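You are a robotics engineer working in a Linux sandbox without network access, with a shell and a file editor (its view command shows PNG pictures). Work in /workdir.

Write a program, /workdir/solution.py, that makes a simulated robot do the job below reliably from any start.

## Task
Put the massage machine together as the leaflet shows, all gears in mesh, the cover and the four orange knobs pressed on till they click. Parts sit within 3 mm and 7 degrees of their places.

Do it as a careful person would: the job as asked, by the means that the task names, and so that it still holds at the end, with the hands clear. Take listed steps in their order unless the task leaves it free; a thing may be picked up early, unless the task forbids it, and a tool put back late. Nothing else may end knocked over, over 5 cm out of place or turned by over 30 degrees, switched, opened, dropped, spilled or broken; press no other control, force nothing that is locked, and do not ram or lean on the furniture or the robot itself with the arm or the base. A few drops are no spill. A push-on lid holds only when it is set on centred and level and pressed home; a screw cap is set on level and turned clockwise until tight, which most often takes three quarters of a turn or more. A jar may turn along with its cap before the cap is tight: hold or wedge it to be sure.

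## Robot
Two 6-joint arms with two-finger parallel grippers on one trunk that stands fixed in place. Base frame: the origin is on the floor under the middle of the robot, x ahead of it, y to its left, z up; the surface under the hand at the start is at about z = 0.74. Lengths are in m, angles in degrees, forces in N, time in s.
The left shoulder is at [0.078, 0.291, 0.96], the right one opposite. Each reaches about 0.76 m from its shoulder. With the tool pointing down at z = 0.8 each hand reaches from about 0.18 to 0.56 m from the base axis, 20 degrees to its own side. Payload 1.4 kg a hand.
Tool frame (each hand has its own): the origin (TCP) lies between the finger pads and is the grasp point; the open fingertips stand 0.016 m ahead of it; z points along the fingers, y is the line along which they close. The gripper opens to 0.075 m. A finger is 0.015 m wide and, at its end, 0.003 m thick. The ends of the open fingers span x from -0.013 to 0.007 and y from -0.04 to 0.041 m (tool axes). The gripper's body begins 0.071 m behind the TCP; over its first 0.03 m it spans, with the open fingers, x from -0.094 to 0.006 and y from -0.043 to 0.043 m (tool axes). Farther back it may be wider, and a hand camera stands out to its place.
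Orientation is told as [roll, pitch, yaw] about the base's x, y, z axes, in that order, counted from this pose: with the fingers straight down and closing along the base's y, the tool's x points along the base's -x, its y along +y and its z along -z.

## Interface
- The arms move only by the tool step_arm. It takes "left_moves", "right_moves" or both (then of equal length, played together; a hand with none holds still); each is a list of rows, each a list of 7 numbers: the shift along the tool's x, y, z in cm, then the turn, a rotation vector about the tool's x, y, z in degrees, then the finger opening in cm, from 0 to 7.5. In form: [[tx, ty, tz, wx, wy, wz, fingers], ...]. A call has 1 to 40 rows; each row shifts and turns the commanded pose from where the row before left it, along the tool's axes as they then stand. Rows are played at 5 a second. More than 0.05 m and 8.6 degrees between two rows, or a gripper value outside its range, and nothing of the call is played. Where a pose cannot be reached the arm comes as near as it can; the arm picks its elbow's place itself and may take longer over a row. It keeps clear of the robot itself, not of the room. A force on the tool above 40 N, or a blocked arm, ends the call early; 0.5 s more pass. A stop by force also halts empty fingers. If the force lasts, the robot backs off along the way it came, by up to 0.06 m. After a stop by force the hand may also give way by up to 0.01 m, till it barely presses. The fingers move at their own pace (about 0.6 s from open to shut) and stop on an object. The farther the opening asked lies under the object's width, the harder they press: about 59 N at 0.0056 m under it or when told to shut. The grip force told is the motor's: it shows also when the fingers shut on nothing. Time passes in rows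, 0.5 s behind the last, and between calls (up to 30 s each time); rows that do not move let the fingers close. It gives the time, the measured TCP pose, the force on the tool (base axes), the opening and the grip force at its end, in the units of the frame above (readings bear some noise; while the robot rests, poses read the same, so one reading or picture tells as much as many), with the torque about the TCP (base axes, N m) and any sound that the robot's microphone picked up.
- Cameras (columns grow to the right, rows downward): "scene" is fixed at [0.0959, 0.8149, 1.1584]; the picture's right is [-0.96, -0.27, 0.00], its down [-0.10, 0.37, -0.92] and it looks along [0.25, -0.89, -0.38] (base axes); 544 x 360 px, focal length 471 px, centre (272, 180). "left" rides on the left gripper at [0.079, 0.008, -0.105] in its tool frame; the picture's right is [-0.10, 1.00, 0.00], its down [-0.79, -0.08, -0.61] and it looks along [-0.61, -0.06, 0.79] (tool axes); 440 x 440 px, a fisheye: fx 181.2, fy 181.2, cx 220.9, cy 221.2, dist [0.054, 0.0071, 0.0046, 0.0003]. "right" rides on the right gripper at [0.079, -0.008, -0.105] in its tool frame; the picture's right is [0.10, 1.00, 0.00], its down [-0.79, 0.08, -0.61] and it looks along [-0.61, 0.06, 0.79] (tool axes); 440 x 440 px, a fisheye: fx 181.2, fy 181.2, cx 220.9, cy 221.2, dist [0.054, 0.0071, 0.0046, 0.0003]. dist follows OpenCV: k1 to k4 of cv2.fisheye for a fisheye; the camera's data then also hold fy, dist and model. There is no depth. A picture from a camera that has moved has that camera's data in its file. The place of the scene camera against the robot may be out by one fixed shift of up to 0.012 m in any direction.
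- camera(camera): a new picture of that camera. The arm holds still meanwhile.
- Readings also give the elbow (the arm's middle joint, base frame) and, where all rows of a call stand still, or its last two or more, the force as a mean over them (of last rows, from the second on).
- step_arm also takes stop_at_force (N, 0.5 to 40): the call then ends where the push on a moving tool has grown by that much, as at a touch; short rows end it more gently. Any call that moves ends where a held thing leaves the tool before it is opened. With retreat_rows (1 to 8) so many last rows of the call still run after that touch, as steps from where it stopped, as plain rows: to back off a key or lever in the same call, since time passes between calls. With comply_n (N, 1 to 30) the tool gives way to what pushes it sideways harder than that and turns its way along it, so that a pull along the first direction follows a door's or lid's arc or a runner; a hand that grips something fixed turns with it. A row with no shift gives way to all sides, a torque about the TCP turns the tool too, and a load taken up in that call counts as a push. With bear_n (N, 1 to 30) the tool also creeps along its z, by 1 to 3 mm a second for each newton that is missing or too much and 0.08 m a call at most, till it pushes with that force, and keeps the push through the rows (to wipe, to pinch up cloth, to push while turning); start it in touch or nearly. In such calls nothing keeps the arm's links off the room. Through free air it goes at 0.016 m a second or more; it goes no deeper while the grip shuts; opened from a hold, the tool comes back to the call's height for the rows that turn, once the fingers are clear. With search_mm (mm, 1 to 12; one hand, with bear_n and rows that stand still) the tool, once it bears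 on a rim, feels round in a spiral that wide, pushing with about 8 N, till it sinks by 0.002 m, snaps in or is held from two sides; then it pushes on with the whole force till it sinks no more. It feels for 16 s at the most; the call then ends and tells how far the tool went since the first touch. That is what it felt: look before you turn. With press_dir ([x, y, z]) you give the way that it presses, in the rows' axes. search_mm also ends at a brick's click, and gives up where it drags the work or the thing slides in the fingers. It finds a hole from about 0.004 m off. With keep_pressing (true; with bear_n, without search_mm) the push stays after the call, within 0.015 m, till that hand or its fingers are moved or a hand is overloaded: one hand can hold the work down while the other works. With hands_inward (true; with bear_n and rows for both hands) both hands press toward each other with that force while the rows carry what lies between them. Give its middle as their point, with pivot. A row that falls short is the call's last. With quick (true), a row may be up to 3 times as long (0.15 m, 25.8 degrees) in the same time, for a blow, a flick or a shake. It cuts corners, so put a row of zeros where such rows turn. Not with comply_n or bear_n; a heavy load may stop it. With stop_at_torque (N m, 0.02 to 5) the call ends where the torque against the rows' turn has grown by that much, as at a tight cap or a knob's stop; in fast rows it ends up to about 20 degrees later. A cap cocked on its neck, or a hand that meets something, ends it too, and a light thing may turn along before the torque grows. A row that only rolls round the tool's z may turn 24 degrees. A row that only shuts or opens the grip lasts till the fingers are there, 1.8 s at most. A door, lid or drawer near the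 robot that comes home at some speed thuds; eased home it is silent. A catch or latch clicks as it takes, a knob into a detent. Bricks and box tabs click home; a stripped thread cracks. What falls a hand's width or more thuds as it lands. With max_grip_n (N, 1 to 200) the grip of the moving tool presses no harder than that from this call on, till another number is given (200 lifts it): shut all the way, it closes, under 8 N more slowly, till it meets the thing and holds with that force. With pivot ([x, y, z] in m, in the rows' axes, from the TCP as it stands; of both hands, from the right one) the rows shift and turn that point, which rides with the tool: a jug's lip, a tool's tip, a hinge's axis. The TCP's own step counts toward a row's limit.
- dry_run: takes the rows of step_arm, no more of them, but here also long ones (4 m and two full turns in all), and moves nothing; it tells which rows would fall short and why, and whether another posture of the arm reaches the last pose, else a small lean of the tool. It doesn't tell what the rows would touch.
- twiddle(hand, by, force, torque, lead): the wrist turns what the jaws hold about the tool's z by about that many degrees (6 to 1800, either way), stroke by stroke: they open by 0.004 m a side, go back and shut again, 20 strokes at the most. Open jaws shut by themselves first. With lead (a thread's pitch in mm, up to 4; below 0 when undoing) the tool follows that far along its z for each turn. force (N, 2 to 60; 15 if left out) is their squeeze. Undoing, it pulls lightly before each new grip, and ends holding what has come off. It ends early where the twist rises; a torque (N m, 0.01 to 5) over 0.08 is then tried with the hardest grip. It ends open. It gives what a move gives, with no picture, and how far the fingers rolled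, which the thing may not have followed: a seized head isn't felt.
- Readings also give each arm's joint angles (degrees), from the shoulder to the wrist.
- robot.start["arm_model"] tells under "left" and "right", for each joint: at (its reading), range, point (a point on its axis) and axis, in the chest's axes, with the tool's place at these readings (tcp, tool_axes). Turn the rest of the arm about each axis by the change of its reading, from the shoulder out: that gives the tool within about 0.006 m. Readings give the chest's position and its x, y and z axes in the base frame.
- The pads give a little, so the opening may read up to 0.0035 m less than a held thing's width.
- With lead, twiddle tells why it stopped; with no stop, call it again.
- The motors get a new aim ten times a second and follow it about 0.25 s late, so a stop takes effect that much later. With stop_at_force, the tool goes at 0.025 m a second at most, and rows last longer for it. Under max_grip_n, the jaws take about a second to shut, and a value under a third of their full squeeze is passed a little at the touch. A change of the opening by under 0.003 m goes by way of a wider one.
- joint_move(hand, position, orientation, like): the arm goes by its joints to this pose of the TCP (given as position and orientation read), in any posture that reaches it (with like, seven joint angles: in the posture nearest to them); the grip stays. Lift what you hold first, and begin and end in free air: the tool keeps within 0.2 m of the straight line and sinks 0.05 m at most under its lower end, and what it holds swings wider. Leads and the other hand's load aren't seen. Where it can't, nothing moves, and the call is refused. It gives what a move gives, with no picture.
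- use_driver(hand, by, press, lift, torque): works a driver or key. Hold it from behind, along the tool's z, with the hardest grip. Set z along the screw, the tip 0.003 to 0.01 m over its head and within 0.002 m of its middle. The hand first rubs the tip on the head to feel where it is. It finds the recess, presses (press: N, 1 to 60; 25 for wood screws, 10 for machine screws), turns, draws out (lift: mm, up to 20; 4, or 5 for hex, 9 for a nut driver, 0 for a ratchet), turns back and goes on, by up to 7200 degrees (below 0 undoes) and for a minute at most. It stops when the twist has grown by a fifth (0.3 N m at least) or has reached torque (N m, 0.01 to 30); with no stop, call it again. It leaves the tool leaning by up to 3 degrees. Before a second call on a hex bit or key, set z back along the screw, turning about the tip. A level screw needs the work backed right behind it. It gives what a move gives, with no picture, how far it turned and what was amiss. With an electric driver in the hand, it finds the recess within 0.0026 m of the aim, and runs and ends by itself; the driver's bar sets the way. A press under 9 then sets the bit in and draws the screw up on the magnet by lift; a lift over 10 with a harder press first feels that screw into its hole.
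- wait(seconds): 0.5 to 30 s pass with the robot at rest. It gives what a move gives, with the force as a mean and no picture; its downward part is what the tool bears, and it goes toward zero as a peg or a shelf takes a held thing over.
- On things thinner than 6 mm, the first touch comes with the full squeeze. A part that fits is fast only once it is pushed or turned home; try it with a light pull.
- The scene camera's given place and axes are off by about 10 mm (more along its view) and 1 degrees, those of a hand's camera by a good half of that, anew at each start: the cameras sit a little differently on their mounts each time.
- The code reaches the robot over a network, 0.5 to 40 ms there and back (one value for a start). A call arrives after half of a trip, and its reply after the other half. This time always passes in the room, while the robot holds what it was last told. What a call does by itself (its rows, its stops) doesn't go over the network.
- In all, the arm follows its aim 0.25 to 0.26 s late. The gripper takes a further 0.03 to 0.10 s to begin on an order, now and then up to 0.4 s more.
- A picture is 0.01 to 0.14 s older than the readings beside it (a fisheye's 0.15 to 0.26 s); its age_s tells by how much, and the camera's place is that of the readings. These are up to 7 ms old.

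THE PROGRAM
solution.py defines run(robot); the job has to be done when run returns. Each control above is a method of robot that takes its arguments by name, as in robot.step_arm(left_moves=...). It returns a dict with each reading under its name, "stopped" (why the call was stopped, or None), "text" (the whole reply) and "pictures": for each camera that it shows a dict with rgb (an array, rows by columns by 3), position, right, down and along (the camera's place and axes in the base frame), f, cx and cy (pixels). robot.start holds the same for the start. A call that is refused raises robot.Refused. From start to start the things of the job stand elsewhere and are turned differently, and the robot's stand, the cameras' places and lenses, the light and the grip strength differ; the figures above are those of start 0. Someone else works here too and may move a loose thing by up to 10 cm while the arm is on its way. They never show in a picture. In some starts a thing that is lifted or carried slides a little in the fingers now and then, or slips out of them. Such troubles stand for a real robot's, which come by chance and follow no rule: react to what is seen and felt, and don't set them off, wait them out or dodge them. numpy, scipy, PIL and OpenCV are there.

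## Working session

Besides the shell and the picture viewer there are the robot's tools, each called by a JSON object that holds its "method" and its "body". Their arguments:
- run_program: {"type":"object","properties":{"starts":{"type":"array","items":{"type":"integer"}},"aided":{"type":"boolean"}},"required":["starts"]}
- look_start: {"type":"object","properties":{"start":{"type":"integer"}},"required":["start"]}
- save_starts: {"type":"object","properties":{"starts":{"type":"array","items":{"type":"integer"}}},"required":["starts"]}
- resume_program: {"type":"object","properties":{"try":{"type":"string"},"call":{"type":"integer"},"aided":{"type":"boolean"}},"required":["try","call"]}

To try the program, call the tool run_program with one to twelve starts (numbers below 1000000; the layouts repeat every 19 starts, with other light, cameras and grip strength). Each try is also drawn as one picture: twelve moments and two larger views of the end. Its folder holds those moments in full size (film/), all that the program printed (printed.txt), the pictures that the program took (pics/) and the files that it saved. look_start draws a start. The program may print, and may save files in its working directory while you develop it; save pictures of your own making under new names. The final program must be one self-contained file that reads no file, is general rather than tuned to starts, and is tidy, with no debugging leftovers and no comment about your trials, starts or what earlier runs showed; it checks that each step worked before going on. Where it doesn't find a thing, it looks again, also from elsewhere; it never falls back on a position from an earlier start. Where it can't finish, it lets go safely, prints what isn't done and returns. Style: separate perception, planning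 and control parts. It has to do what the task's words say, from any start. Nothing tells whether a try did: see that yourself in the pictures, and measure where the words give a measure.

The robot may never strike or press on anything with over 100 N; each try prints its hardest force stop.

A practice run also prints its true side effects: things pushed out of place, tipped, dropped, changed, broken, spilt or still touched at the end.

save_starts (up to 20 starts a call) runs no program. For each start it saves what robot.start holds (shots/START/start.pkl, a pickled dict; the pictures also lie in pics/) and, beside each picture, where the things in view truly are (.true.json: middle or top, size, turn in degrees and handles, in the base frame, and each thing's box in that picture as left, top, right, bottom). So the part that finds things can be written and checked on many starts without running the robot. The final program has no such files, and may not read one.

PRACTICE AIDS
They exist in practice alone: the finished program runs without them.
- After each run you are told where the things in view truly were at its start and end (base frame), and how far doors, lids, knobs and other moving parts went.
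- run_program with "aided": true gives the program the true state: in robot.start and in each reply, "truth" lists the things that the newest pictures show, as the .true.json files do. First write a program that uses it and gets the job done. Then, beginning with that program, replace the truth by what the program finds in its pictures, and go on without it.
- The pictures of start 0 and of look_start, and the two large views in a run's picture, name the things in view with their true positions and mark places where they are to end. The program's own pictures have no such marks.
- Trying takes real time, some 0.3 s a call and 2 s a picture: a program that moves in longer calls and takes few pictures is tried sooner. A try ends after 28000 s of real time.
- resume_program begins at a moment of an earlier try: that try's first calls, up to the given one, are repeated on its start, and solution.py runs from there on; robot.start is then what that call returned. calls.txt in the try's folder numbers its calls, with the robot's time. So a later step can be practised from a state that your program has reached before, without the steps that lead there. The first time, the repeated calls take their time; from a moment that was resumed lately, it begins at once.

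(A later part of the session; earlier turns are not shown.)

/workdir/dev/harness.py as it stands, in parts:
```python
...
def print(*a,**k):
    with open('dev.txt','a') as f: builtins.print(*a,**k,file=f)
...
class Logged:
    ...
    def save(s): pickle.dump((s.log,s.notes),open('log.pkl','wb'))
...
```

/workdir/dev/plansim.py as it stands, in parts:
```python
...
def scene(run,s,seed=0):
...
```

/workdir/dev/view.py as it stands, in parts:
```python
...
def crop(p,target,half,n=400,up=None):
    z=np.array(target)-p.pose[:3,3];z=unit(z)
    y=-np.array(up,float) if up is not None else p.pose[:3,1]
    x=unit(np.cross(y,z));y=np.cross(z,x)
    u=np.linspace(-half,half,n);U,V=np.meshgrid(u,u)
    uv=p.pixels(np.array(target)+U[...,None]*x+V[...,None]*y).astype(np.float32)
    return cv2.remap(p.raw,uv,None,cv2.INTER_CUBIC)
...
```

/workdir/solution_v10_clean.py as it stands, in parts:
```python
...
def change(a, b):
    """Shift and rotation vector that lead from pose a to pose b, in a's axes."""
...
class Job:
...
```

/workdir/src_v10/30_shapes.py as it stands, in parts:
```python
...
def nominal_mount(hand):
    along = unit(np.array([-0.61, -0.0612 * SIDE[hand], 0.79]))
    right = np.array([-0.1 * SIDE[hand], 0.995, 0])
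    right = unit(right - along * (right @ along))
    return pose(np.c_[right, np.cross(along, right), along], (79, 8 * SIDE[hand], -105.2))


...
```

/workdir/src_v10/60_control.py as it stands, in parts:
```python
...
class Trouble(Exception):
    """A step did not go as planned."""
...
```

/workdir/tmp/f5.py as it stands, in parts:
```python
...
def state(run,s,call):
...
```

```bash
cd /workdir && python - <<'P'
from PIL import Image, ImageDraw
n=['088','094','097','100','104','113','118','127','131','139','143','152']
W=Image.new('RGB',(4*440,3*440))
for i,k in enumerate(n):
    im=Image.open(f'runs/052_start221/pics/{k}_right.png').convert('RGB')
    im=im.crop((80,100,360,380)).resize((440,440),Image.LANCZOS)
    ImageDraw.Draw(im).text((4,4),k,fill='yellow')
    W.paste(im,((i%4)*440,(i//4)*440))
W.save('tmp/m221.png')
P
cat src/64_hands.py; cat runs/052_start221/pics/104_right.json
```

```text
# ----------------------------------------------------------------------------
# Control: looking round, and picking up and setting down parts
# ----------------------------------------------------------------------------
SURVEY = ((40, 50, 930, 20, 0), (-20, 170, 890, -25, 0), (60, 330, 900, -20, 15), (130, 170, 890, 15, 25),
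          (110, 0, 880, 35, 20), (10, -40, 860, -30, 5))  # ahead of and beside the machine, height, yaw, lean
OUTSKIRTS = ((-60, 230, 860, 0, 0), (0, 430, 860, 0, 5), (140, 330, 860, 0, 25), (270, 430, 900, 0, 45),
             (350, 270, 900, 0, 50), (350, 80, 900, 0, 50))  # the same for a closer look at the table's margins
SCATTER = (30, 30, 15, 15, 8)  # how far a repeated survey strays from these


class Hands:
    """Both hands at work in the scene, one at a time; the other waits at its side."""

    def __init__(self, robot, scene, planner):
        self.scene, self.planner = scene, planner
        self.rig = Rig(robot, scene.calibration)
        self.arms, self.parked = self.rig.arms, set()
        self.random, self.scatter = np.random.default_rng(0), 0

    def look(self, arm, search=False):
        """Takes a picture and learns from the machine in it. Gives the picture and whether the machine was seen."""
        picture = arm.picture()
        clear = picture.without(arm.load.hulls(arm.tool)) if arm.load else picture
        seen = self.scene.track_machine(clear, arm) or (search and self.scene.search_machine(clear, arm))
        picture.pose = self.scene.calibration.camera(arm.hand, arm.q, arm.play)
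        return picture, seen

    def go(self, arm, target):
        arm.move(*(self.planner.route(arm, target) if self.scene.leaflet is not None else [target]))

    def park(self, arm):
        if arm.hand not in self.parked:
            self.go(arm, tool_pose((270, 420 * SIDE[arm.hand], 950)))
            self.parked.add(arm.hand)

    def make_way(self, arm):
        for other in self.arms.values():
            if other is not arm:
                self.park(other)

    def travel(self, arm, target):
        self.make_way(arm)
        self.parked.discard(arm.hand)
        self.go(arm, target)

    def rise(self, arm, height, slant=0):
        """Lifts the hand; at a slant, at least till it is out from under the platform."""
        height = max(height, 60) if slant else height
        arm.straight(self.planner.within_reach(arm.hand, shift(slant * height, 0, height) @ arm.tool))

    def survey(self, earlier, pattern):
        """Looks at the whole table with both hands and takes stock. Gives the views, with the earlier ones."""
        scene, views = self.scene, list(earlier)
        for arm in self.arms.values():
            views.append((self.look(arm, search=True)[0], arm.hand, arm.q, arm.play))
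        for hand, arm in self.arms.items():
            arm.asked_opening = 75
            for ahead, beside, z, yaw, lean in pattern + self.random.uniform(-1, 1, (6, 5)) * self.scatter:
                at = scene.housing[:3, 3] + (ahead, SIDE[hand] * beside, z - TABLE)
                azimuth = np.arctan2(*(at - shoulder_of(hand))[1::-1])
                view = tool_pose(at, azimuth + SIDE[hand] * yaw * DEG, lean * DEG)
                self.travel(arm, self.planner.in_free_air(hand, view))
                views.append((self.look(arm, search=True)[0], hand, arm.q, arm.play))
        self.scatter = SCATTER
        if not scene.machine_found:
            raise Lost("the housing was not found")
        for picture, *posture in views:
            picture.pose = scene.calibration.camera(*posture)
        scene.take_stock([view[0] for view in views])
        return views

    def inspect(self, plan):
        """Looks at a part from close by. Returns whether the plan still suits it, as far as can be seen."""
        arm, part, before = self.arms[plan.hand], plan.part, plan.part.place
        arm.asked_opening = plan.grip.wide
        self.travel(arm, self.planner.viewpoint(plan))
        picture, _ = self.look(arm)
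        if self.scene.see_loose(picture, part, False):
            moved = change(before, part.place)
            turned = 0 if part.kind in (KNOB, MOTOR, IDLER) else wrap(moved[5], part.kind.period)
            return np.linalg.norm(moved[:2]) < 12 and abs(turned) < 0.15
        if self.scene.seek_loose(picture, part):
            return False
        if not self.scene.hides(picture, part):
            raise Lost(f"the {part.kind.name} is no longer in its place")
        return True

    def seize(self, plan):
        """Brings the poised hand down and shuts it on the part."""
        arm, name = self.arms[plan.hand], plan.part.kind.name
        arm.trim(plan.grasp(POISE), 2)
        for _ in range(3):
            arm.straight(plan.grasp())
            too_high = (arm.tool - plan.grasp())[2, 3]
            if too_high < 2.5:
                break
        if too_high > 8:
            raise Trouble(f"the hand is held up over the {name}")
        arm.trim(plan.grasp(), 2.5)
        arm.grip(0)
        if not plan.grip.fits(arm.opening):
            raise Trouble(f"the {name} was not gripped")

    def pick(self, plan):
        arm, part, scene = self.arms[plan.hand], plan.part, self.scene
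        if np.linalg.norm((arm.tool - plan.grasp())[:2, 3]) > 12:
            height = (arm.tool - plan.grasp())[2, 3]
            arm.straight(shift(plan.slant * height, 0, height) @ plan.grasp())
        arm.straight(plan.grasp(POISE))
        picture, _ = self.look(arm)
        if not (scene.see_loose(picture, part, True) or scene.hides(picture, part)):
            raise Trouble(f"the {part.kind.name} is not between the fingers")
        self.seize(plan)
        scene.loose.remove(part)
        part.origin = part.origin if part.astray else upright(part.place)
        part.place, arm.load = inv(arm.tool) @ part.place @ pose(rot_z(plan.grip.skew)), part
        scene.see_gripped(self.look(arm)[0], arm)
        plan.hold = part.place
        self.rise(arm, 30, plan.slant)
        if not plan.grip.fits(arm.opening):
            raise Slipped(f"the {part.kind.name} slipped out of the fingers")

    def let_go(self, plan):
        """Opens the hand and lifts it off the part."""
        arm, part = self.arms[plan.hand], plan.part
        arm.load, part.place = None, arm.tool @ part.place
        above = shift(z=part.kind.solid.height - plan.grip.tip + 16) @ arm.tool
        for _ in range(3):
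            with contextlib.suppress(Slipped):
                arm.grip(self.planner.release_opening(arm, plan.grip))
                arm.straight(self.planner.within_reach(arm.hand, above))
                return

    def set_down(self, plan, stops):
        """Sets the held part on the table; one that has tipped too far to be levelled rights itself there."""
        arm, part = self.arms[plan.hand], plan.part
        stop = stops[self.planner.best_turn(plan, plan.hold, stops) or 0]

        def gap(tool):
            return apply(tool @ part.place, part.kind.solid.base)[:, 2].min() - TABLE

        def low_over(height):
            holds = [between(part.place, plan.hold, share) for share in (0, 0.5, 1)]
            tool = max((stop @ inv(hold) for hold in holds), key=lambda t: min(self.planner.room(arm.hand, t), DEG))
            return shift(z=height - gap(tool)) @ tool

        self.travel(arm, low_over(30))
        self.scene.see_held(self.look(arm)[0], arm)
        arm.straight(low_over(5))
        arm.bear(3 if tilt_of(arm.tool @ part.place) < 4 * DEG else 8)
        if stops is plan.stops and part.kind is not FALLEN and gap(arm.tool) > 5:
            raise Lost(f"something lies where the {part.kind.name} was to be set down")
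        self.let_go(plan)
        if part.kind is FALLEN and tilt_of(part.place) > 45 * DEG:
            part.kind, part.place = MOTOR, part.place @ FALLEN.solid.foot
        part.place = upright(part.place)
        self.scene.loose.append(part)

    def come_over(self, plan):
        """Brings the open hand over a hold on the machine, and gives a picture from there."""
        arm, machine = self.arms[plan.hand], plan.part
        arm.asked_opening = plan.grip.wide
        self.travel(arm, self.planner.within_reach(arm.hand, plan.grasp(45)))
        picture, seen = self.look(arm)
        if not seen or np.linalg.norm((self.scene.housing - machine.place)[:2, 3]) > 8:
            raise Lost("the machine is not seen in its place")
        machine.place = self.scene.housing
        return picture

    @contextlib.contextmanager
    def holding(self, plan):
        """Holds the machine, over which the hand stands, for a while."""
        arm = self.arms[plan.hand]
        try:
            arm.straight(plan.grasp(POISE))
            self.seize(plan)
            yield arm
        finally:
            arm.anchor()
            arm.grip(plan.grip.wide)
            self.rise(arm, 45)

    def slide(self, plan):
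        """Takes hold of the machine and slides it along the table."""
        self.come_over(plan)
        with self.holding(plan) as arm:
            hold = inv(arm.tool) @ plan.part.place
            arm.drag(plan.stops[0] @ inv(hold))
            self.scene.calibration.set_housing(arm.tool @ hold, (6, 6, 0.05))
        if not self.look(arm, search=True)[1]:
            raise Lost("the machine was not seen")

    def true_up(self, plan, seat):
        """Turns a mounted disc to where the leaflet shows it, by shutting the fingers on one of its knobs."""
        beyond = 0  # how far the hand aims past that, once the disc has stayed behind
        for attempt in range(4):
            self.scene.see_disc_turn(self.come_over(plan), seat.part)
            miss = wrap(yaw_of(seat.part.place) - yaw_of(seat.drawn), DISC.period)
            if abs(miss) < 4 * DEG:
                return
            beyond = np.clip(beyond - 0.7 * miss, -8 * DEG, 8 * DEG) if attempt else 0
            axle = self.scene.housing @ seat.drawn
            with self.holding(plan) as arm:
                arm.trim(axle @ pose(rot_z(beyond)) @ inv(axle) @ plan.grasp(), 0.7)

    def give_up(self, plan):
        """Puts a part that is still held back where it was, and lifts the hand."""
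        arm = self.arms[plan.hand]
        if arm.load and plan.grip.fits(arm.opening):
            self.rise(arm, 30)
            self.set_down(plan, alike(plan.part.kind, plan.part.origin))
        else:
            arm.load, self.scene.dropped, self.scene.drop_site = None, plan.part, arm.tool[:2, 3]
            arm.grip(plan.grip.wide)
            self.rise(arm, 45, plan.slant)
{"position": [0.2192, -0.0139, 0.9061], "right": [-0.0235, 0.9975, 0.0664], "down": [0.7188, -0.0294, 0.6946], "along": [0.6948, 0.064, -0.7163], "f": 181.2, "cx": 220.9, "cy": 221.2, "fy": 181.2, "dist": [0.054, 0.0071, 0.0046, 0.0003], "model": "fisheye", "age_s": 0.192}
```

View /workdir/tmp/m221.png

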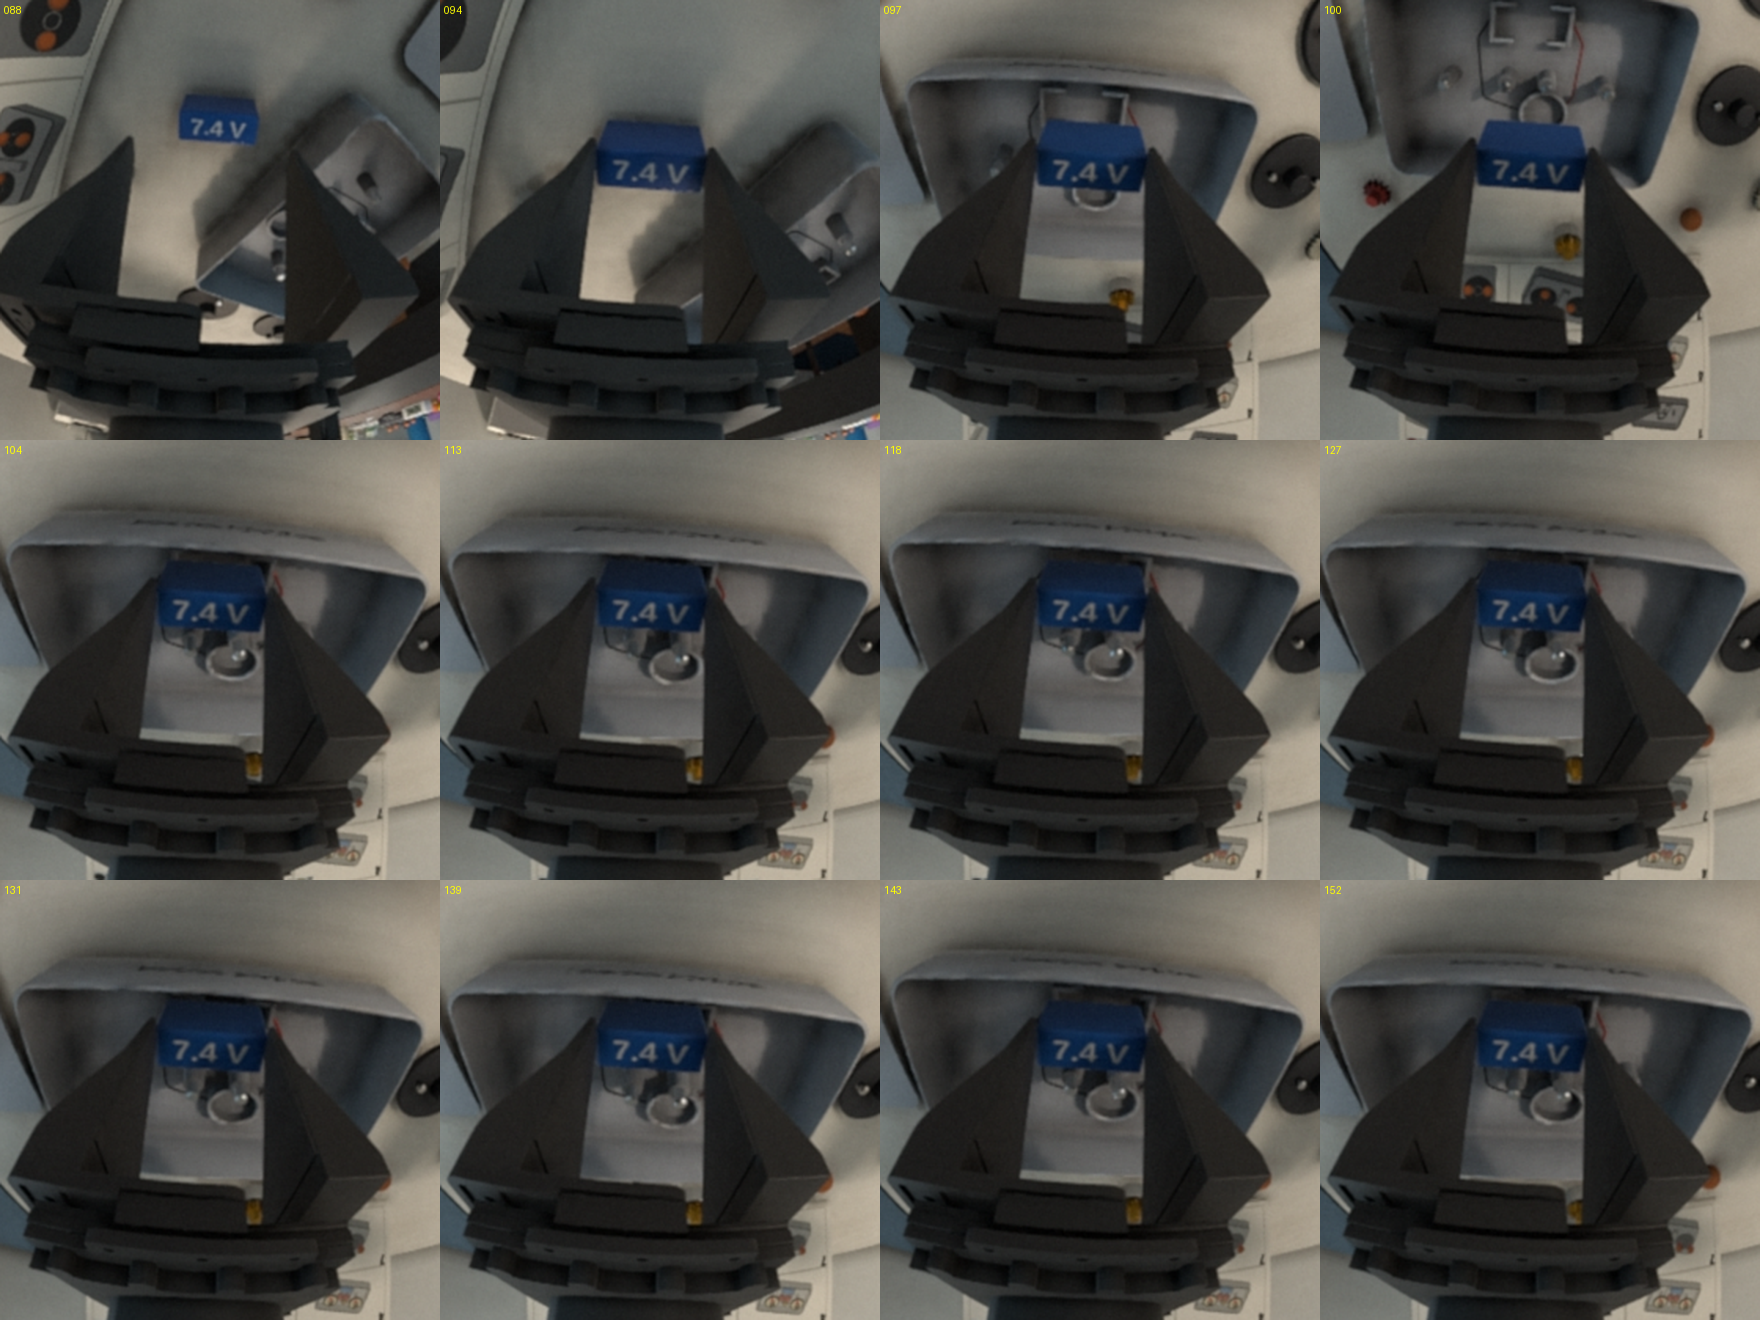

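```bash
cd /workdir
cat > dev/x32.py <<'E'
SETBACKS=1
def _stop(self,r,*a):
    raise SystemExit
_withdraw=Job.withdraw
Job.withdraw=lambda s:None
_ls=leaflet_steps
def leaflet_steps():
    st=_ls();return st
_do=Job.do_step
def do_step(self,seats):
    print('mounts',{h:change(nominal_mount(h),m)*U for h,m in self.scene.calibration.mounts.items()})
    try:_do(self,seats)
    finally: print('cal right',self.scene.calibration.state[36:72])
    raise Trouble('probe ends')
Job.do_step=do_step
E
./build.sh dev/x32.py && cat src/60_control.py | head -150 && sed -n 1,120p src/30_shapes.py
```

```text
# ----------------------------------------------------------------------------
# Control: moving the soft arms to true poses
# ----------------------------------------------------------------------------
LAGS = np.radians([[0.22, 1.1, 0.4, 0.55, 0.45, 0.38],  # how far each joint stops short, turning back ...
                   [0.22, 0.75, 0.35, 0.55, 0.45, 0.38]])  # ... and turning on
CREEP_LAGS = np.radians([0, 1.0, 0.55, -0.55, 0, 0])  # the same while the hand sinks slowly
KICKED = (0, 3, 4, 5)  # the joints that answer well to a short kick
KICK_DEAD = np.radians([0.45, 0, 0, 0.3, 0.55, 0.25])  # a kick moves a joint only beyond this ...
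KICK_GAIN = np.array([0.37, 1, 1, 0.42, 0.5, 0.45])  # ... and then by this share
KICK_SCATTER = 0.08 * DEG
STRETCHED = -25 * DEG  # beyond this angle of the elbow the arm takes longer to come to rest


class Trouble(Exception):
    """A step did not go as planned."""


class Lost(Trouble):
    """A thing is not where it was."""


class Unreached(Lost):
    """No hand can get at a thing."""


class Slipped(Lost):
    """A held thing has left the fingers."""


def best_turns(error, slope):
    """The turns of up to three kicked joints that leave the least error, counting their own scatter."""
    least, best = error @ error, np.zeros(6)
    for joints in itertools.chain(*[itertools.combinations(KICKED, count) for count in (1, 2, 3)]):
        used = np.isin(range(6), joints)
        turns = -np.linalg.lstsq(slope * used, error, rcond=None)[0] * used
        scatter = slope * used * (KICK_SCATTER + 0.2 * np.abs(turns))
        left = np.sum((error + slope @ turns) ** 2) + np.sum(scatter ** 2)
        if left < least:
            least, best = left, turns
    return best


class Arm:
    def __init__(self, rig, hand):
        self.rig, self.hand, self.calibration = rig, hand, rig.calibration
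        self.aim = self.reading()
        self.q, self.play = inverse(hand, self.aim), np.zeros(6)
        self.asked_opening, self.load, self.lags = 75.0, None, LAGS.copy()
        first = Picture(rig.reply["pictures"][hand])
        self.calibration.mounts[hand] = find_mount(first, hand, self.opening)[0]
        first.hide([apply(inv(self.calibration.mount(hand)), o) for o in gripper_outlines(self.opening)])
        self.gains, self.told_mounts = first.table_gains(), []

    def _value(self, name):
        return self.rig.reply[f"{self.hand}_{name}"]

    def reading(self):
        turn = Rotation.from_euler("xyz", self._value("orientation"), degrees=True).as_matrix()
        return pose(turn @ DOWN, np.array(self._value("position")) * 1000)

    @property
    def opening(self):
        return self._value("grip_width") * 1000

    @property
    def tool(self):
        return self.calibration.tool(self.hand, self.q, self.play)

    @property
    def aimed(self):
        return inverse(self.hand, self.aim)

    def update(self, reading):
        q = inverse(self.hand, reading)
        if q is None:
            return
        way = np.linalg.norm(change(forward(self.hand, self.q), reading) * (1, 1, 1, 150, 150, 150))
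        if way > 0.6:
            self.calibration.travelled(self.hand, way)
            self.play = np.clip(self.play + (q - self.q) / SLACK, -1, 1)
        self.q = q

    def picture(self):
        picture = Picture(self.rig.call("camera", camera=self.hand)["pictures"][self.hand], self.gains)
        self.told_mounts.append(change(nominal_mount(self.hand), inv(self.reading()) @ picture.told))
        self.update(picture.told @ inv(nominal_mount(self.hand) @ nudge(np.mean(self.told_mounts, 0))))
        picture.pose = self.calibration.camera(self.hand, self.q, self.play)
        picture.hide([apply(inv(self.calibration.mount(self.hand)), o) for o in gripper_outlines(self.opening)])
        return picture

    def joints(self, tool):
        q = self.calibration.joints(self.hand, tool)
        if joint_room(q) < 0:
            raise Trouble(f"the {self.hand} hand cannot reach there")
        return q

    def rows(self, path):
        tools = [self.aim] + [forward(self.hand, q) for q in path]
        steps = [change(a, b) for a, b in itertools.pairwise(tools)]
        return [[*(s[:3] / 10).tolist(), *np.degrees(s[3:]).tolist(), self.asked_opening / 10] for s in steps]

    def step(self, path, **options):
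        """Plays joint poses, one a row, and gives the reply."""
        reply = self.rig.call("step_arm", **{f"{self.hand}_moves": self.rows(path)}, **options)
        self.aim = forward(self.hand, path[-1])
        if reply["stopped"] or "out of reach" in reply["text"] or "bear_n" in options:
            self.anchor()
        if "left the tool" in (reply["stopped"] or ""):
            raise Slipped(f"a part slipped out of the {self.hand} hand")
        return reply

    def run(self, path, **options):
        for first in range(0, len(path), 40):
            reply = self.step(path[first:first + 40], **options)
            if reply["stopped"] or "out of reach" in reply["text"]:
                raise Trouble(f"the {self.hand} hand was stopped: {reply['stopped'] or 'out of reach'}")

    def anchor(self):
        """Sets the command to where the arm stands."""
        self.aim = self.reading()
        self.rig.call("joint_move", hand=self.hand, position=self._value("position"),
                      orientation=self._value("orientation"), like=self._value("joint angles"))

    def spaced(self, stations, step):
        """Rows along straight lines in joint space, easing out slowly enough for the soft arm not to swing."""
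        stations = [self.aimed] + list(stations)
        dense = np.vstack([np.linspace(a, b, 8, endpoint=False) for a, b in itertools.pairwise(stations)]
                          + [stations[-1]])
        tools = [forward(self.hand, q) for q in dense]
        moves = np.array([change(a, b) for a, b in itertools.pairwise(tools)])
        needs = (np.linalg.norm(moves[:, :3], axis=1) / step, np.linalg.norm(moves[:, 3:], axis=1) / (7.5 * DEG),
                 np.abs(np.diff(dense, axis=0))[:, :3].max(1) / (5 * DEG))
        rows = np.r_[0, np.cumsum(np.max(needs, 0) + 1e-9)]
        for count in itertools.count(1):
            pace = np.minimum(np.minimum(0.5 * np.arange(1, count + 1), 0.25 * np.arange(count, 0, -1)), 1)
            if pace.sum() >= rows[-1]:
                marks = np.cumsum(pace) / pace.sum() * rows[-1]
                return list(np.stack([np.interp(marks, rows, column) for column in dense.T], 1))

    def move(self, *tools, step=40.0):
        """Goes through these poses, aiming beyond each by the joints' lag, and learns that lag anew."""
        stations, last, play, joints = [], self.q, self.play, np.arange(6)
        for tool in tools:
            q = self.joints(tool)
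            play = np.clip(play + (q + SLACK * play - last) / (0.5 * SLACK), -1, 1)
            leg, last = q + SLACK * play - last, q + SLACK * play
            stations.append(last + np.tanh(leg / (0.2 * DEG)) * self.lags[(leg > 0) * 1, joints])
        path, before = self.spaced(stations, step), self.q
        self.run(path + path[-1:] * (3 if last[2] < STRETCHED else 1))
        swung = ((self.q - before) * np.sign(leg) > 0.6 * DEG) & (np.abs(leg) > 0.2 * DEG)
# ----------------------------------------------------------------------------
# Perception: the shapes of the fingers and of the machine's parts
# ----------------------------------------------------------------------------
FINGER = np.array([(5.5, 0, 16), (5.5, 2.85, 16), (4.7, 7.1, -6.3), (6.4, 14.3, -29.3), (6.9, 23.2, -52.3),
                   (6.9, 26, -62), (-20, 26, -62), (-60, 2.5, -62), (-51.8, 2.46, -35.3),
                   (-22.7, 0.33, -3.3), (-5.9, 0, 16)])
MOTOR_RING = (-15.1, 27.8)
POSTS = (-60.15, -15.05, 15.05, 60.15)


def nominal_mount(hand):
    along = unit(np.array([-0.61, -0.0612 * SIDE[hand], 0.79]))
    right = np.array([-0.1 * SIDE[hand], 0.995, 0])
    right = unit(right - along * (right @ along))
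    return pose(np.c_[right, np.cross(along, right), along], (79, 8 * SIDE[hand], -105.2))


def gripper_outlines(opening):
    """Polygons in the tool's axes that cover the gripper in its own camera's picture."""
    outlines = [np.array([(7, -44, -60), (7, 44, -60), (-12, 50, -110), (-12, 34, -200),
                          (-12, -34, -200), (-12, -50, -110)], float)]
    for s in (1, -1):
        finger = (FINGER + (0, opening / 2, 0)) * (1, s, 1)
        outlines += [finger, np.vstack([finger[:6], (6.9, s * (opening / 2 + 1), -62)])]
    return outlines


def fingers_shape(opening):
    edges = (((5.5, 3.15, 14), (4.7, 7.1, -6.3), 7), ((4.7, 7.6, -8.3), (6.4, 14.3, -29.3), 8),
             ((6.4, 14.3, -29.3), (6.9, 23.2, -52.3), 10), ((5.5, 0.5, 16), (5.5, 1.1, 16), 3),
             ((-4.9, 0, 16), (3.5, 0, 16), 3), ((-22.7, 0.33, -3.3), (-6.9, 0, 15), 8),
             ((-51.8, 2.46, -35.3), (-22.7, 0.33, -3.3), 10))
    points, tangents, kinds = join([line(a, b, n, LIGHT) for a, b, n in edges])
    points = points + (0, opening / 2, 0)
    both = join([(points, tangents, kinds), (points * (1, -1, 1), tangents * (-1, 1, -1), kinds)])
    return lambda eye: both


def seen_over_rim(points, eye):
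    at_rim = points + (50 - points[:, 2:]) / (eye[2] - points[:, 2:]) * (eye - points)
    return (np.abs(at_rim[:, 0]) < 105) & (np.abs(at_rim[:, 1]) < 70)


def housing_shape():
    outer, inner = rounded(109.2, 74.45, 14.4, 50, COOL), rounded(106.7, 71.95, 11.9, 50, DARK)
    foot = rounded(107.6, 72.85, 14.4, 0.4, COOL, 6.5)
    wires = (((-39.7, -27.8), (-37.95, 11.9), 12), ((39.6, -27.8), (36, 17.9), 14), ((34, 20.5), (7.9, 29), 10))
    fittings = [arc(MOTOR_RING, 17.95, 18.05, 36, RIDGE)] + [line((*a, 8.3), (*b, 8.3), n, VALLEY) for a, b, n in wires]
    for s in (1, -1):
        fittings += [line((s * 27.9, -31.8, 18.2), (s * 27.9, -53.7, 18.2), 10, RIDGE),
                     line((s * 14, -29.8, 18.2), (s * 26, -29.8, 18.2), 6, RIDGE),
                     line((s * 14, -55.7, 18.2), (s * 26, -55.7, 18.2), 6, RIDGE)]
    fittings = join(fittings)

    def shape(eye):
        return join([only(outer, facing(outer, eye) < -0.02), inner, only(foot, facing(foot, eye) > 0.05),
                     only(fittings, seen_over_rim(fittings[0], eye))])
    return shape


def closed_shape(drives, discs):
    """The housing with its cover on, and with drive gears and discs at these places."""
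    lid, brim = rounded(110, 75, 14.3, 53.3, GREY, 4), rounded(110, 75, 14.3, 53.3, STEP)
    foot = rounded(107.6, 72.85, 14.4, 0.4, GREY, 6.5)
    top = Solid(Prism(oblong(10.5, 49.6, 1.6, (20, 4)), 53.3, 68),
                *[Prism(circle(11.1, drive[:2, 3], 24), 53.3, 59.2) for drive in drives],
                *[Prism(circle(8, drive[:2, 3], 12), 59.2, 69.2, NONE, NONE) for drive in drives])

    def shape(eye):
        edges = join([only(lid, facing(lid, eye) < -0.02), only(brim, facing(brim, eye) >= -0.02),
                      only(foot, facing(foot, eye) > 0.1), top(eye)])
        for disc, level in itertools.product(discs, (0, 6)):
            points = edges[0]
            share = np.maximum(disc[2, 3] + level - points[:, 2:], 0) / (eye[2] - points[:, 2:])
            edges = only(edges, np.linalg.norm((points + share * (eye - points) - disc[:3, 3])[:, :2], axis=1) > 45)
        for disc in discs:
            high, low = (arc(disc[:2, 3], 42.6, disc[2, 3] + z, 56, DARK) for z in (6, 0))
            edges = join([edges, only(high, facing(high, eye) < 0), only(low, facing(low, eye) > 0.05)])
        return edges
    return shape


def disc_shape(disc, knob, places):
    """A disc with knobs at these places on it."""
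    def shape(eye):
        balls = [(knob(eye - at), at) for at in places]
        return join([disc(eye)] + [(points + at, tangents, kinds) for (points, tangents, kinds), at in balls])
    return shape


def square_edges(eye):
    """The edges that show of the square end of a drive gear's shaft."""
    curves = []
    for turn in map(rot_z, np.arange(4) * np.pi / 2):
        shown = (eye @ turn)[:2] > 6
        side = [line((5.5, -5.5, 41.5), (5.5, 5.5, 41.5), 8, STEP)]
        side += [line((6, -6, 32), (6, 6, 32), 8, STEP)] if shown[0] else []
        side += [line((5.7, 5.7, 32.5), (5.7, 5.7, 40.5), 6, STEP)] if shown.any() else []
        curves.append([vectors @ turn.T for vectors in join(side)[:2]])
    return join(curves)


def square_votes(picture, seen):
    """How well the square end of a drive gear's shaft follows the picture's edges, turned on tooth by tooth."""
    votes, shifts = [], np.array(list(itertools.product(np.linspace(-1, 1, 5), repeat=2)))[:, None]
    for tooth in range(6):
        turned = seen @ pose(rot_z(tooth * 15 * DEG))
        points, tangents = square_edges(inv(turned)[:3, 3])
        pixels = picture.project(apply(turned, points))
        along = picture.project(apply(turned, points + tangents)) - pixels

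        def contrast(way):
            a, b = (np.log(np.maximum(picture.sample(pixels + shifts + s * way), 0) + 15) for s in (0.75, -0.75))
            return np.linalg.norm(a - b, axis=-1)

        right, wrong = contrast(unit(along)[:, ::-1] * (1, -1)), contrast(unit(along))
        agreement = np.hypot(right, wrong) ** 0.2 * np.cos(np.minimum(4 * np.arctan2(wrong, right), np.pi))
        votes.append((agreement @ (np.linalg.norm(along, axis=1) * picture.shows(pixels))).max())
    return np.array(votes)
```

{"method": "run_program", "body": {"starts": [221], "aided": true}}

```text
start 221: the program ran to its end; ended at 244 s after 111 calls; force stops 0; side effects: none; picture: runs/053_start221/film.png
truly, at the start (base frame, m): machine housing middle [0.367, -0.024, 0.765], turned -94.0 degrees; gear motor middle [0.553, 0.021, 0.76], turned 173.0 degrees; battery pack middle [0.495, -0.13, 0.757], turned -163.0 degrees; idler gear middle [0.551, 0.106, 0.75], turned 120.0 degrees; drive gear middle [0.488, 0.291, 0.761], turned -159.0 degrees; kneading disc middle [0.383, 0.175, 0.751], turned -95.0 degrees; idler gear middle [0.491, -0.198, 0.75], turned 143.0 degrees; drive gear middle [0.644, -0.268, 0.761], turned -59.0 degrees; kneading disc middle [0.251, 0.182, 0.751], turned -92.0 degrees; massage knob middle [0.394, 0.26, 0.753], turned 55.0 degrees; massage knob middle [0.525, 0.171, 0.753], turned -96.0 degrees; massage knob middle [0.222, -0.021, 0.753], turned 101.0 degrees; massage knob middle [0.224, -0.178, 0.753], turned 31.0 degrees; machine cover middle [0.347, -0.289, 0.752], turned 92.0 degrees; machine leaflet middle [0.697, 0.015, 0.873], turned -91.0 degrees
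truly, at the end (base frame, m): machine housing middle [0.367, -0.024, 0.765], turned -94.0 degrees; gear motor middle [0.553, 0.021, 0.76], turned 173.0 degrees; battery pack middle [0.543, -0.115, 0.757], turned -167.0 degrees; idler gear middle [0.551, 0.106, 0.75], turned 120.0 degrees; drive gear middle [0.488, 0.291, 0.761], turned -159.0 degrees; kneading disc middle [0.383, 0.175, 0.751], turned -95.0 degrees; idler gear middle [0.491, -0.198, 0.75], turned 143.0 degrees; drive gear middle [0.644, -0.268, 0.761], turned -59.0 degrees; kneading disc middle [0.251, 0.182, 0.751], turned -92.0 degrees; massage knob middle [0.394, 0.26, 0.753], turned 55.0 degrees; massage knob middle [0.525, 0.171, 0.753], turned -96.0 degrees; massage knob middle [0.222, -0.021, 0.753], turned 101.0 degrees; massage knob middle [0.224, -0.178, 0.753], turned 31.0 degrees; machine cover middle [0.347, -0.289, 0.752], turned 92.0 degrees; machine leaflet middle [0.697, 0.015, 0.873], turned -91.0 degrees
```

```bash
cd /workdir && cp solution_v10_clean.py solution.py; cat runs/053_start221/dev.txt | cut -c1-220; grep -n "^BATTERY\|^KINDS\|^MOTOR\|^COVER" -A3 src/35_finding.py | head -50; sed -n 1,75p src/50_planning.py
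```

```text
mounts {'left': array([ 7. ,  1.5,  0.4, -0. , -0.2, -0.4]), 'right': array([-0.2,  8.9, -3.5, -0. ,  0. , -0. ])}
  votes [  6.4   0.3 -12.8 -17.3 -13.9  -1.4]
stock [('bat', 478, -133), ('mot', 536, 17), ('idl', 537, 103), ('idl', 463, -196), ('dri', 477, 291), ('cov', 327, -294), ('dis', 369, 174), ('dis', 238, 183), ('kno', 383, 259), ('kno', 512, 168), ('kno', 205, -18), ('
  votes [  6.6   0.1 -12.8 -17.2 -13.9  -1.5]
  votes [ 26.4  -3.6 -32.1 -41.7 -26.9  -2.3]
stock [('bat', 477, -134), ('mot', 536, 16), ('idl', 465, -196), ('idl', 537, 102), ('dri', 478, 287), ('cov', 321, -290), ('dis', 369, 173), ('dis', 239, 182), ('kno', 383, 258), ('kno', 512, 167), ('kno', 205, -20), ('
  votes [  6.7   0.1 -12.9 -17.3 -13.9  -1.4]
  votes [ 26.5  -3.7 -32.3 -41.7 -26.9  -2.2]
  votes [ 33.2  -0.7 -42.5 -59.5 -41.5  -7. ]
  votes [  5.3  -3.7 -11.9 -17.2 -12.4   0.2]
  votes [ 12.8  -2.5 -22.  -33.8 -24.3   0.4]
stock [('bat', 476, -134), ('mot', 537, 16), ('idl', 537, 102), ('idl', 466, -194), ('dri', 478, 288), ('dri', 604, -260), ('cov', 329, -293), ('dis', 369, 173), ('dis', 239, 182), ('kno', 384, 260), ('kno', 512, 168), (
  #87 loose True [ 474.9 -118.1] 16 true-est [15.4  2.8  0.1  0.1  0. ]
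  #90 loose True [ 474.9 -117.4] 16 true-est [16.2  2.9  0.3 -0.1  0. ]
#90 t213 PICK battery right lean 0 heading -74 width 52 cost 0.6 
  #92 loose True [ 472.6 -116.9] 16 true-est [16.4  5.3  0.9  0.2  0. ]
  #93 trim [ 1.9 -1.4 -0.6] -> [-0.4  0.6 -1.8] [ 0.5  0.8 -0.3] n 1
  #94 trim [1.3 0.8 0.5] -> [1.3 0.8 0.5] [-0.2  0.6  0.2] n 0
  #94 at grasp [0.3 1.5] z 0.5
Trying again, because the battery was not gripped.
  #100 loose False [ 472.6 -116.9] 16 true-est [-1.9 52.1  0.9 -3.8  0. ]
  #103 loose False [ 536.6 -126.9] 12 true-est [ -6.2 -12.5   0.   -0.5   0. ]
  #106 loose False [ 514.9 -116. ] 12 true-est [-1.3 18.3  0.  -0.5  0. ]
  #109 loose True [ 528.2 -112.7] 12 true-est [ 3.2  5.3  0.6 -0.5  0. ]
#109 t242 PICK battery right lean 20 heading 12 width 22 cost 2.2 
  #111 loose False [ 528.2 -112.7] 12 true-est [ 3.2  5.3  0.6 -0.5  0. ]
cal right [ 0.   0.   0.   0.1  0.  -0.   7.6 -2.1 -9.7  0.  -0.   0.   0.1  0.3  1.  -0.  -0.  -0.   0.   0.   0.   0.   0.   0.  -0.  -0.   0.  -0.  -0.  -0.   0.   0.  -0.  -0.  -0.  -0. ]
Stopped, because the battery is not between the fingers. Not done: battery, motor, idler, idler, drive gear, drive gear, cover, disc, disc, knob, knob, knob, knob.
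125:BATTERY = Kind("battery", 1, Solid(Prism(oblong(25.6, 10.6, 0, (10, 22)), 0.3, 33.6, COOL)),
126-               period=180 * DEG, spot=by_colour(-0.44, 0.5, 0.2, 28, 44, 2), level=20, shrink=0.016, usual=0.78,
127-               turns=tuple(range(-90, 90, 15)))
128:MOTOR = Kind("motor", 1, Solid(Prism(circle(16, count=48), 0, 18.5),
129-                               Prism(cog(10, 10, 14.4, 2.1, 0.95), 19, 29, WARM, sides=False),
130-                               Prism(circle(7, count=24), 29, 39.7, WARM)),
131-             period=36 * DEG, spot=by_colour(0.3, -1.1, 0.33, 8, 24), level=27, shrink=0.032, usual=0.65,
--
144:COVER = Kind("cover", 1, Solid(Prism(oblong(110, 75, 14.3, (24, 36)), 6.3, 9.6),
145-                               Prism(oblong(10.5, 49.6, 1.6, (24, 6)), 9.6, 24.3),
146-                               marks=[arc((s * 60.15, 0), 12.3, 9.6, 28, STEP) for s in (1, -1)]),
147-             period=180 * DEG, spot=None, level=9, shrink=0.006, usual=0.69)
--
153:KINDS = (BATTERY, MOTOR, IDLER, DRIVE, COVER, DISC, KNOB)
154-
155-
156-def laid_on(plane, place):
# ----------------------------------------------------------------------------
# Planning: where each part belongs, how to hold it and which way to go
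# ----------------------------------------------------------------------------
POISE = 15  # the open hand takes a last look this high over its grasp


class Grip:
    """A way to hold a kind of part.

    `width` lies between the fingers, which come down wider by `spare`; `tip` is the fingertips' height
    over the part's foot, and `yaws` are the hand's turns against the part. A hand that comes down
    turned on by `skew` turns the part that far as it shuts. The hand holds the part `at` a spot off its
    middle, with a point that lies `back` of the fingertips' axis.
    """

    def __init__(self, width, tip, yaws=range(0, 360, 15), spare=20, skew=0, back=0, at=(0, 0)):
        self.width, self.tip, self.yaws, self.skew, self.back = width, tip, np.radians(yaws), skew * DEG, back
        self.wide, self.ajar, self.at = width + spare, width + 7, at
        self.cost = 10 * abs(self.skew) + back / 2

    def fits(self, opening):
        """Whether the reading of the shut fingers, whose pads give a little, tells of this hold."""
        return abs(opening + 1 - self.width) < 3

    def swept(self):
        """Points that the hand passes as it shuts."""
        return np.vstack([hand_points(self.wide), hand_points(self.ajar)])

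    def tool(self, yaw, lean):
        """The tool's pose in the part's axes. Leaning fingers hold with a corner, so they reach further on."""
        slant = abs(np.sin(lean))
        tips = rot_z(yaw) @ (9 * np.sin(lean) * slant, 0, self.tip + 7.5 * slant) + (*self.at, 0)
        return tool_pose(tips, yaw, lean) @ shift(self.back, 0, -16)


PINS = ((-29, 0, 7.5), (29, 0, 7.5))  # where the knobs sit on a disc
ALONG_PINS = [side + turn for side in (0, 180) for turn in range(-45, 46, 15)]
GRIPS = {BATTERY: [Grip(22, 17, (0, 180)), Grip(52, 17, (90, 270)),
                   *[Grip(22, 17, (0, 180), 36, skew) for skew in (-35, -20, 20, 35)]],
         MOTOR: [Grip(14, 31, spare=9.5)], IDLER: [Grip(16, 10, spare=9.5)], DRIVE: [Grip(22, 13)],
         FALLEN: [Grip(32, 4, (0, 180), at=(-13, 0)), Grip(32, 10, (0, 180), 10, at=(-13, 0)),
                  Grip(39.7, 10, (90, 270), 10, at=(-7, 0))],
         COVER: [Grip(21, 10.5, (90, 270))], DISC: [Grip(22.5, 8.5, ALONG_PINS)],
         KNOB: [Grip(28.6, 5.5), Grip(28.6, 9.5, back=3)]}
BY_WALL = [Grip(2.5, 40, yaws, at=(s * x, s * y)) for x, y, yaws in ((108.75, 0, (90, 270)), (0, 73.75, (0, 180)))
           for s in (1, -1)]
BY_HANDLE = [Grip(21, 58, (90, 270), at=(0, y)) for y in (-38, 38)]
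SLIDES = (np.vstack([circle(36, count=12), circle(20, count=8)]),  # shifts that leave the machine much in its place ...
          np.vstack([circle(80, count=16), circle(60, count=12)]))  # ... and longer ones, which have to be undone
DEPTH = {BATTERY: 11.5, MOTOR: 11.5, IDLER: 12, DRIVE: 12, COVER: 7, DISC: 10, KNOB: 8}  # from first touch to home
TEETH = {MOTOR: 10, IDLER: 12, DRIVE: 24}
LEANS = np.radians([0, 10, 20, 30, 40, 50, -4, -8, -16, -24, -32])


class Seat:
    """A part's place in the housing as the leaflet shows it; `mate` is the seat that it meshes with or sits on."""

    def __init__(self, kind, x, y, z, yaw=0.0, mate=None):
        self.kind, self.drawn, self.mate = kind, flat(x, y, yaw * DEG, z), mate
        self.part, self.done = None, False

    def goal(self):
        """The place, adapted to how the mate truly sits."""
        if self.mate is None or self.mate.part is None:
            return self.drawn
        mate, yaw = self.mate.part.place, yaw_of(self.drawn)
        if self.kind is KNOB:
            return mate @ inv(self.mate.drawn) @ self.drawn
        if self.kind is DISC:
            return self.drawn @ pose(rot_z(wrap(yaw_of(mate) - yaw, DRIVE.period)))
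        own, other = TEETH[self.kind], TEETH[self.mate.kind]
        way = np.arctan2(*(self.drawn - self.mate.drawn)[1::-1, 3])
        meshed = way + np.pi + (np.pi - other * (yaw_of(mate) - way)) / own
        return self.drawn @ pose(rot_z(wrap(meshed - yaw, 2 * np.pi / own)))
```

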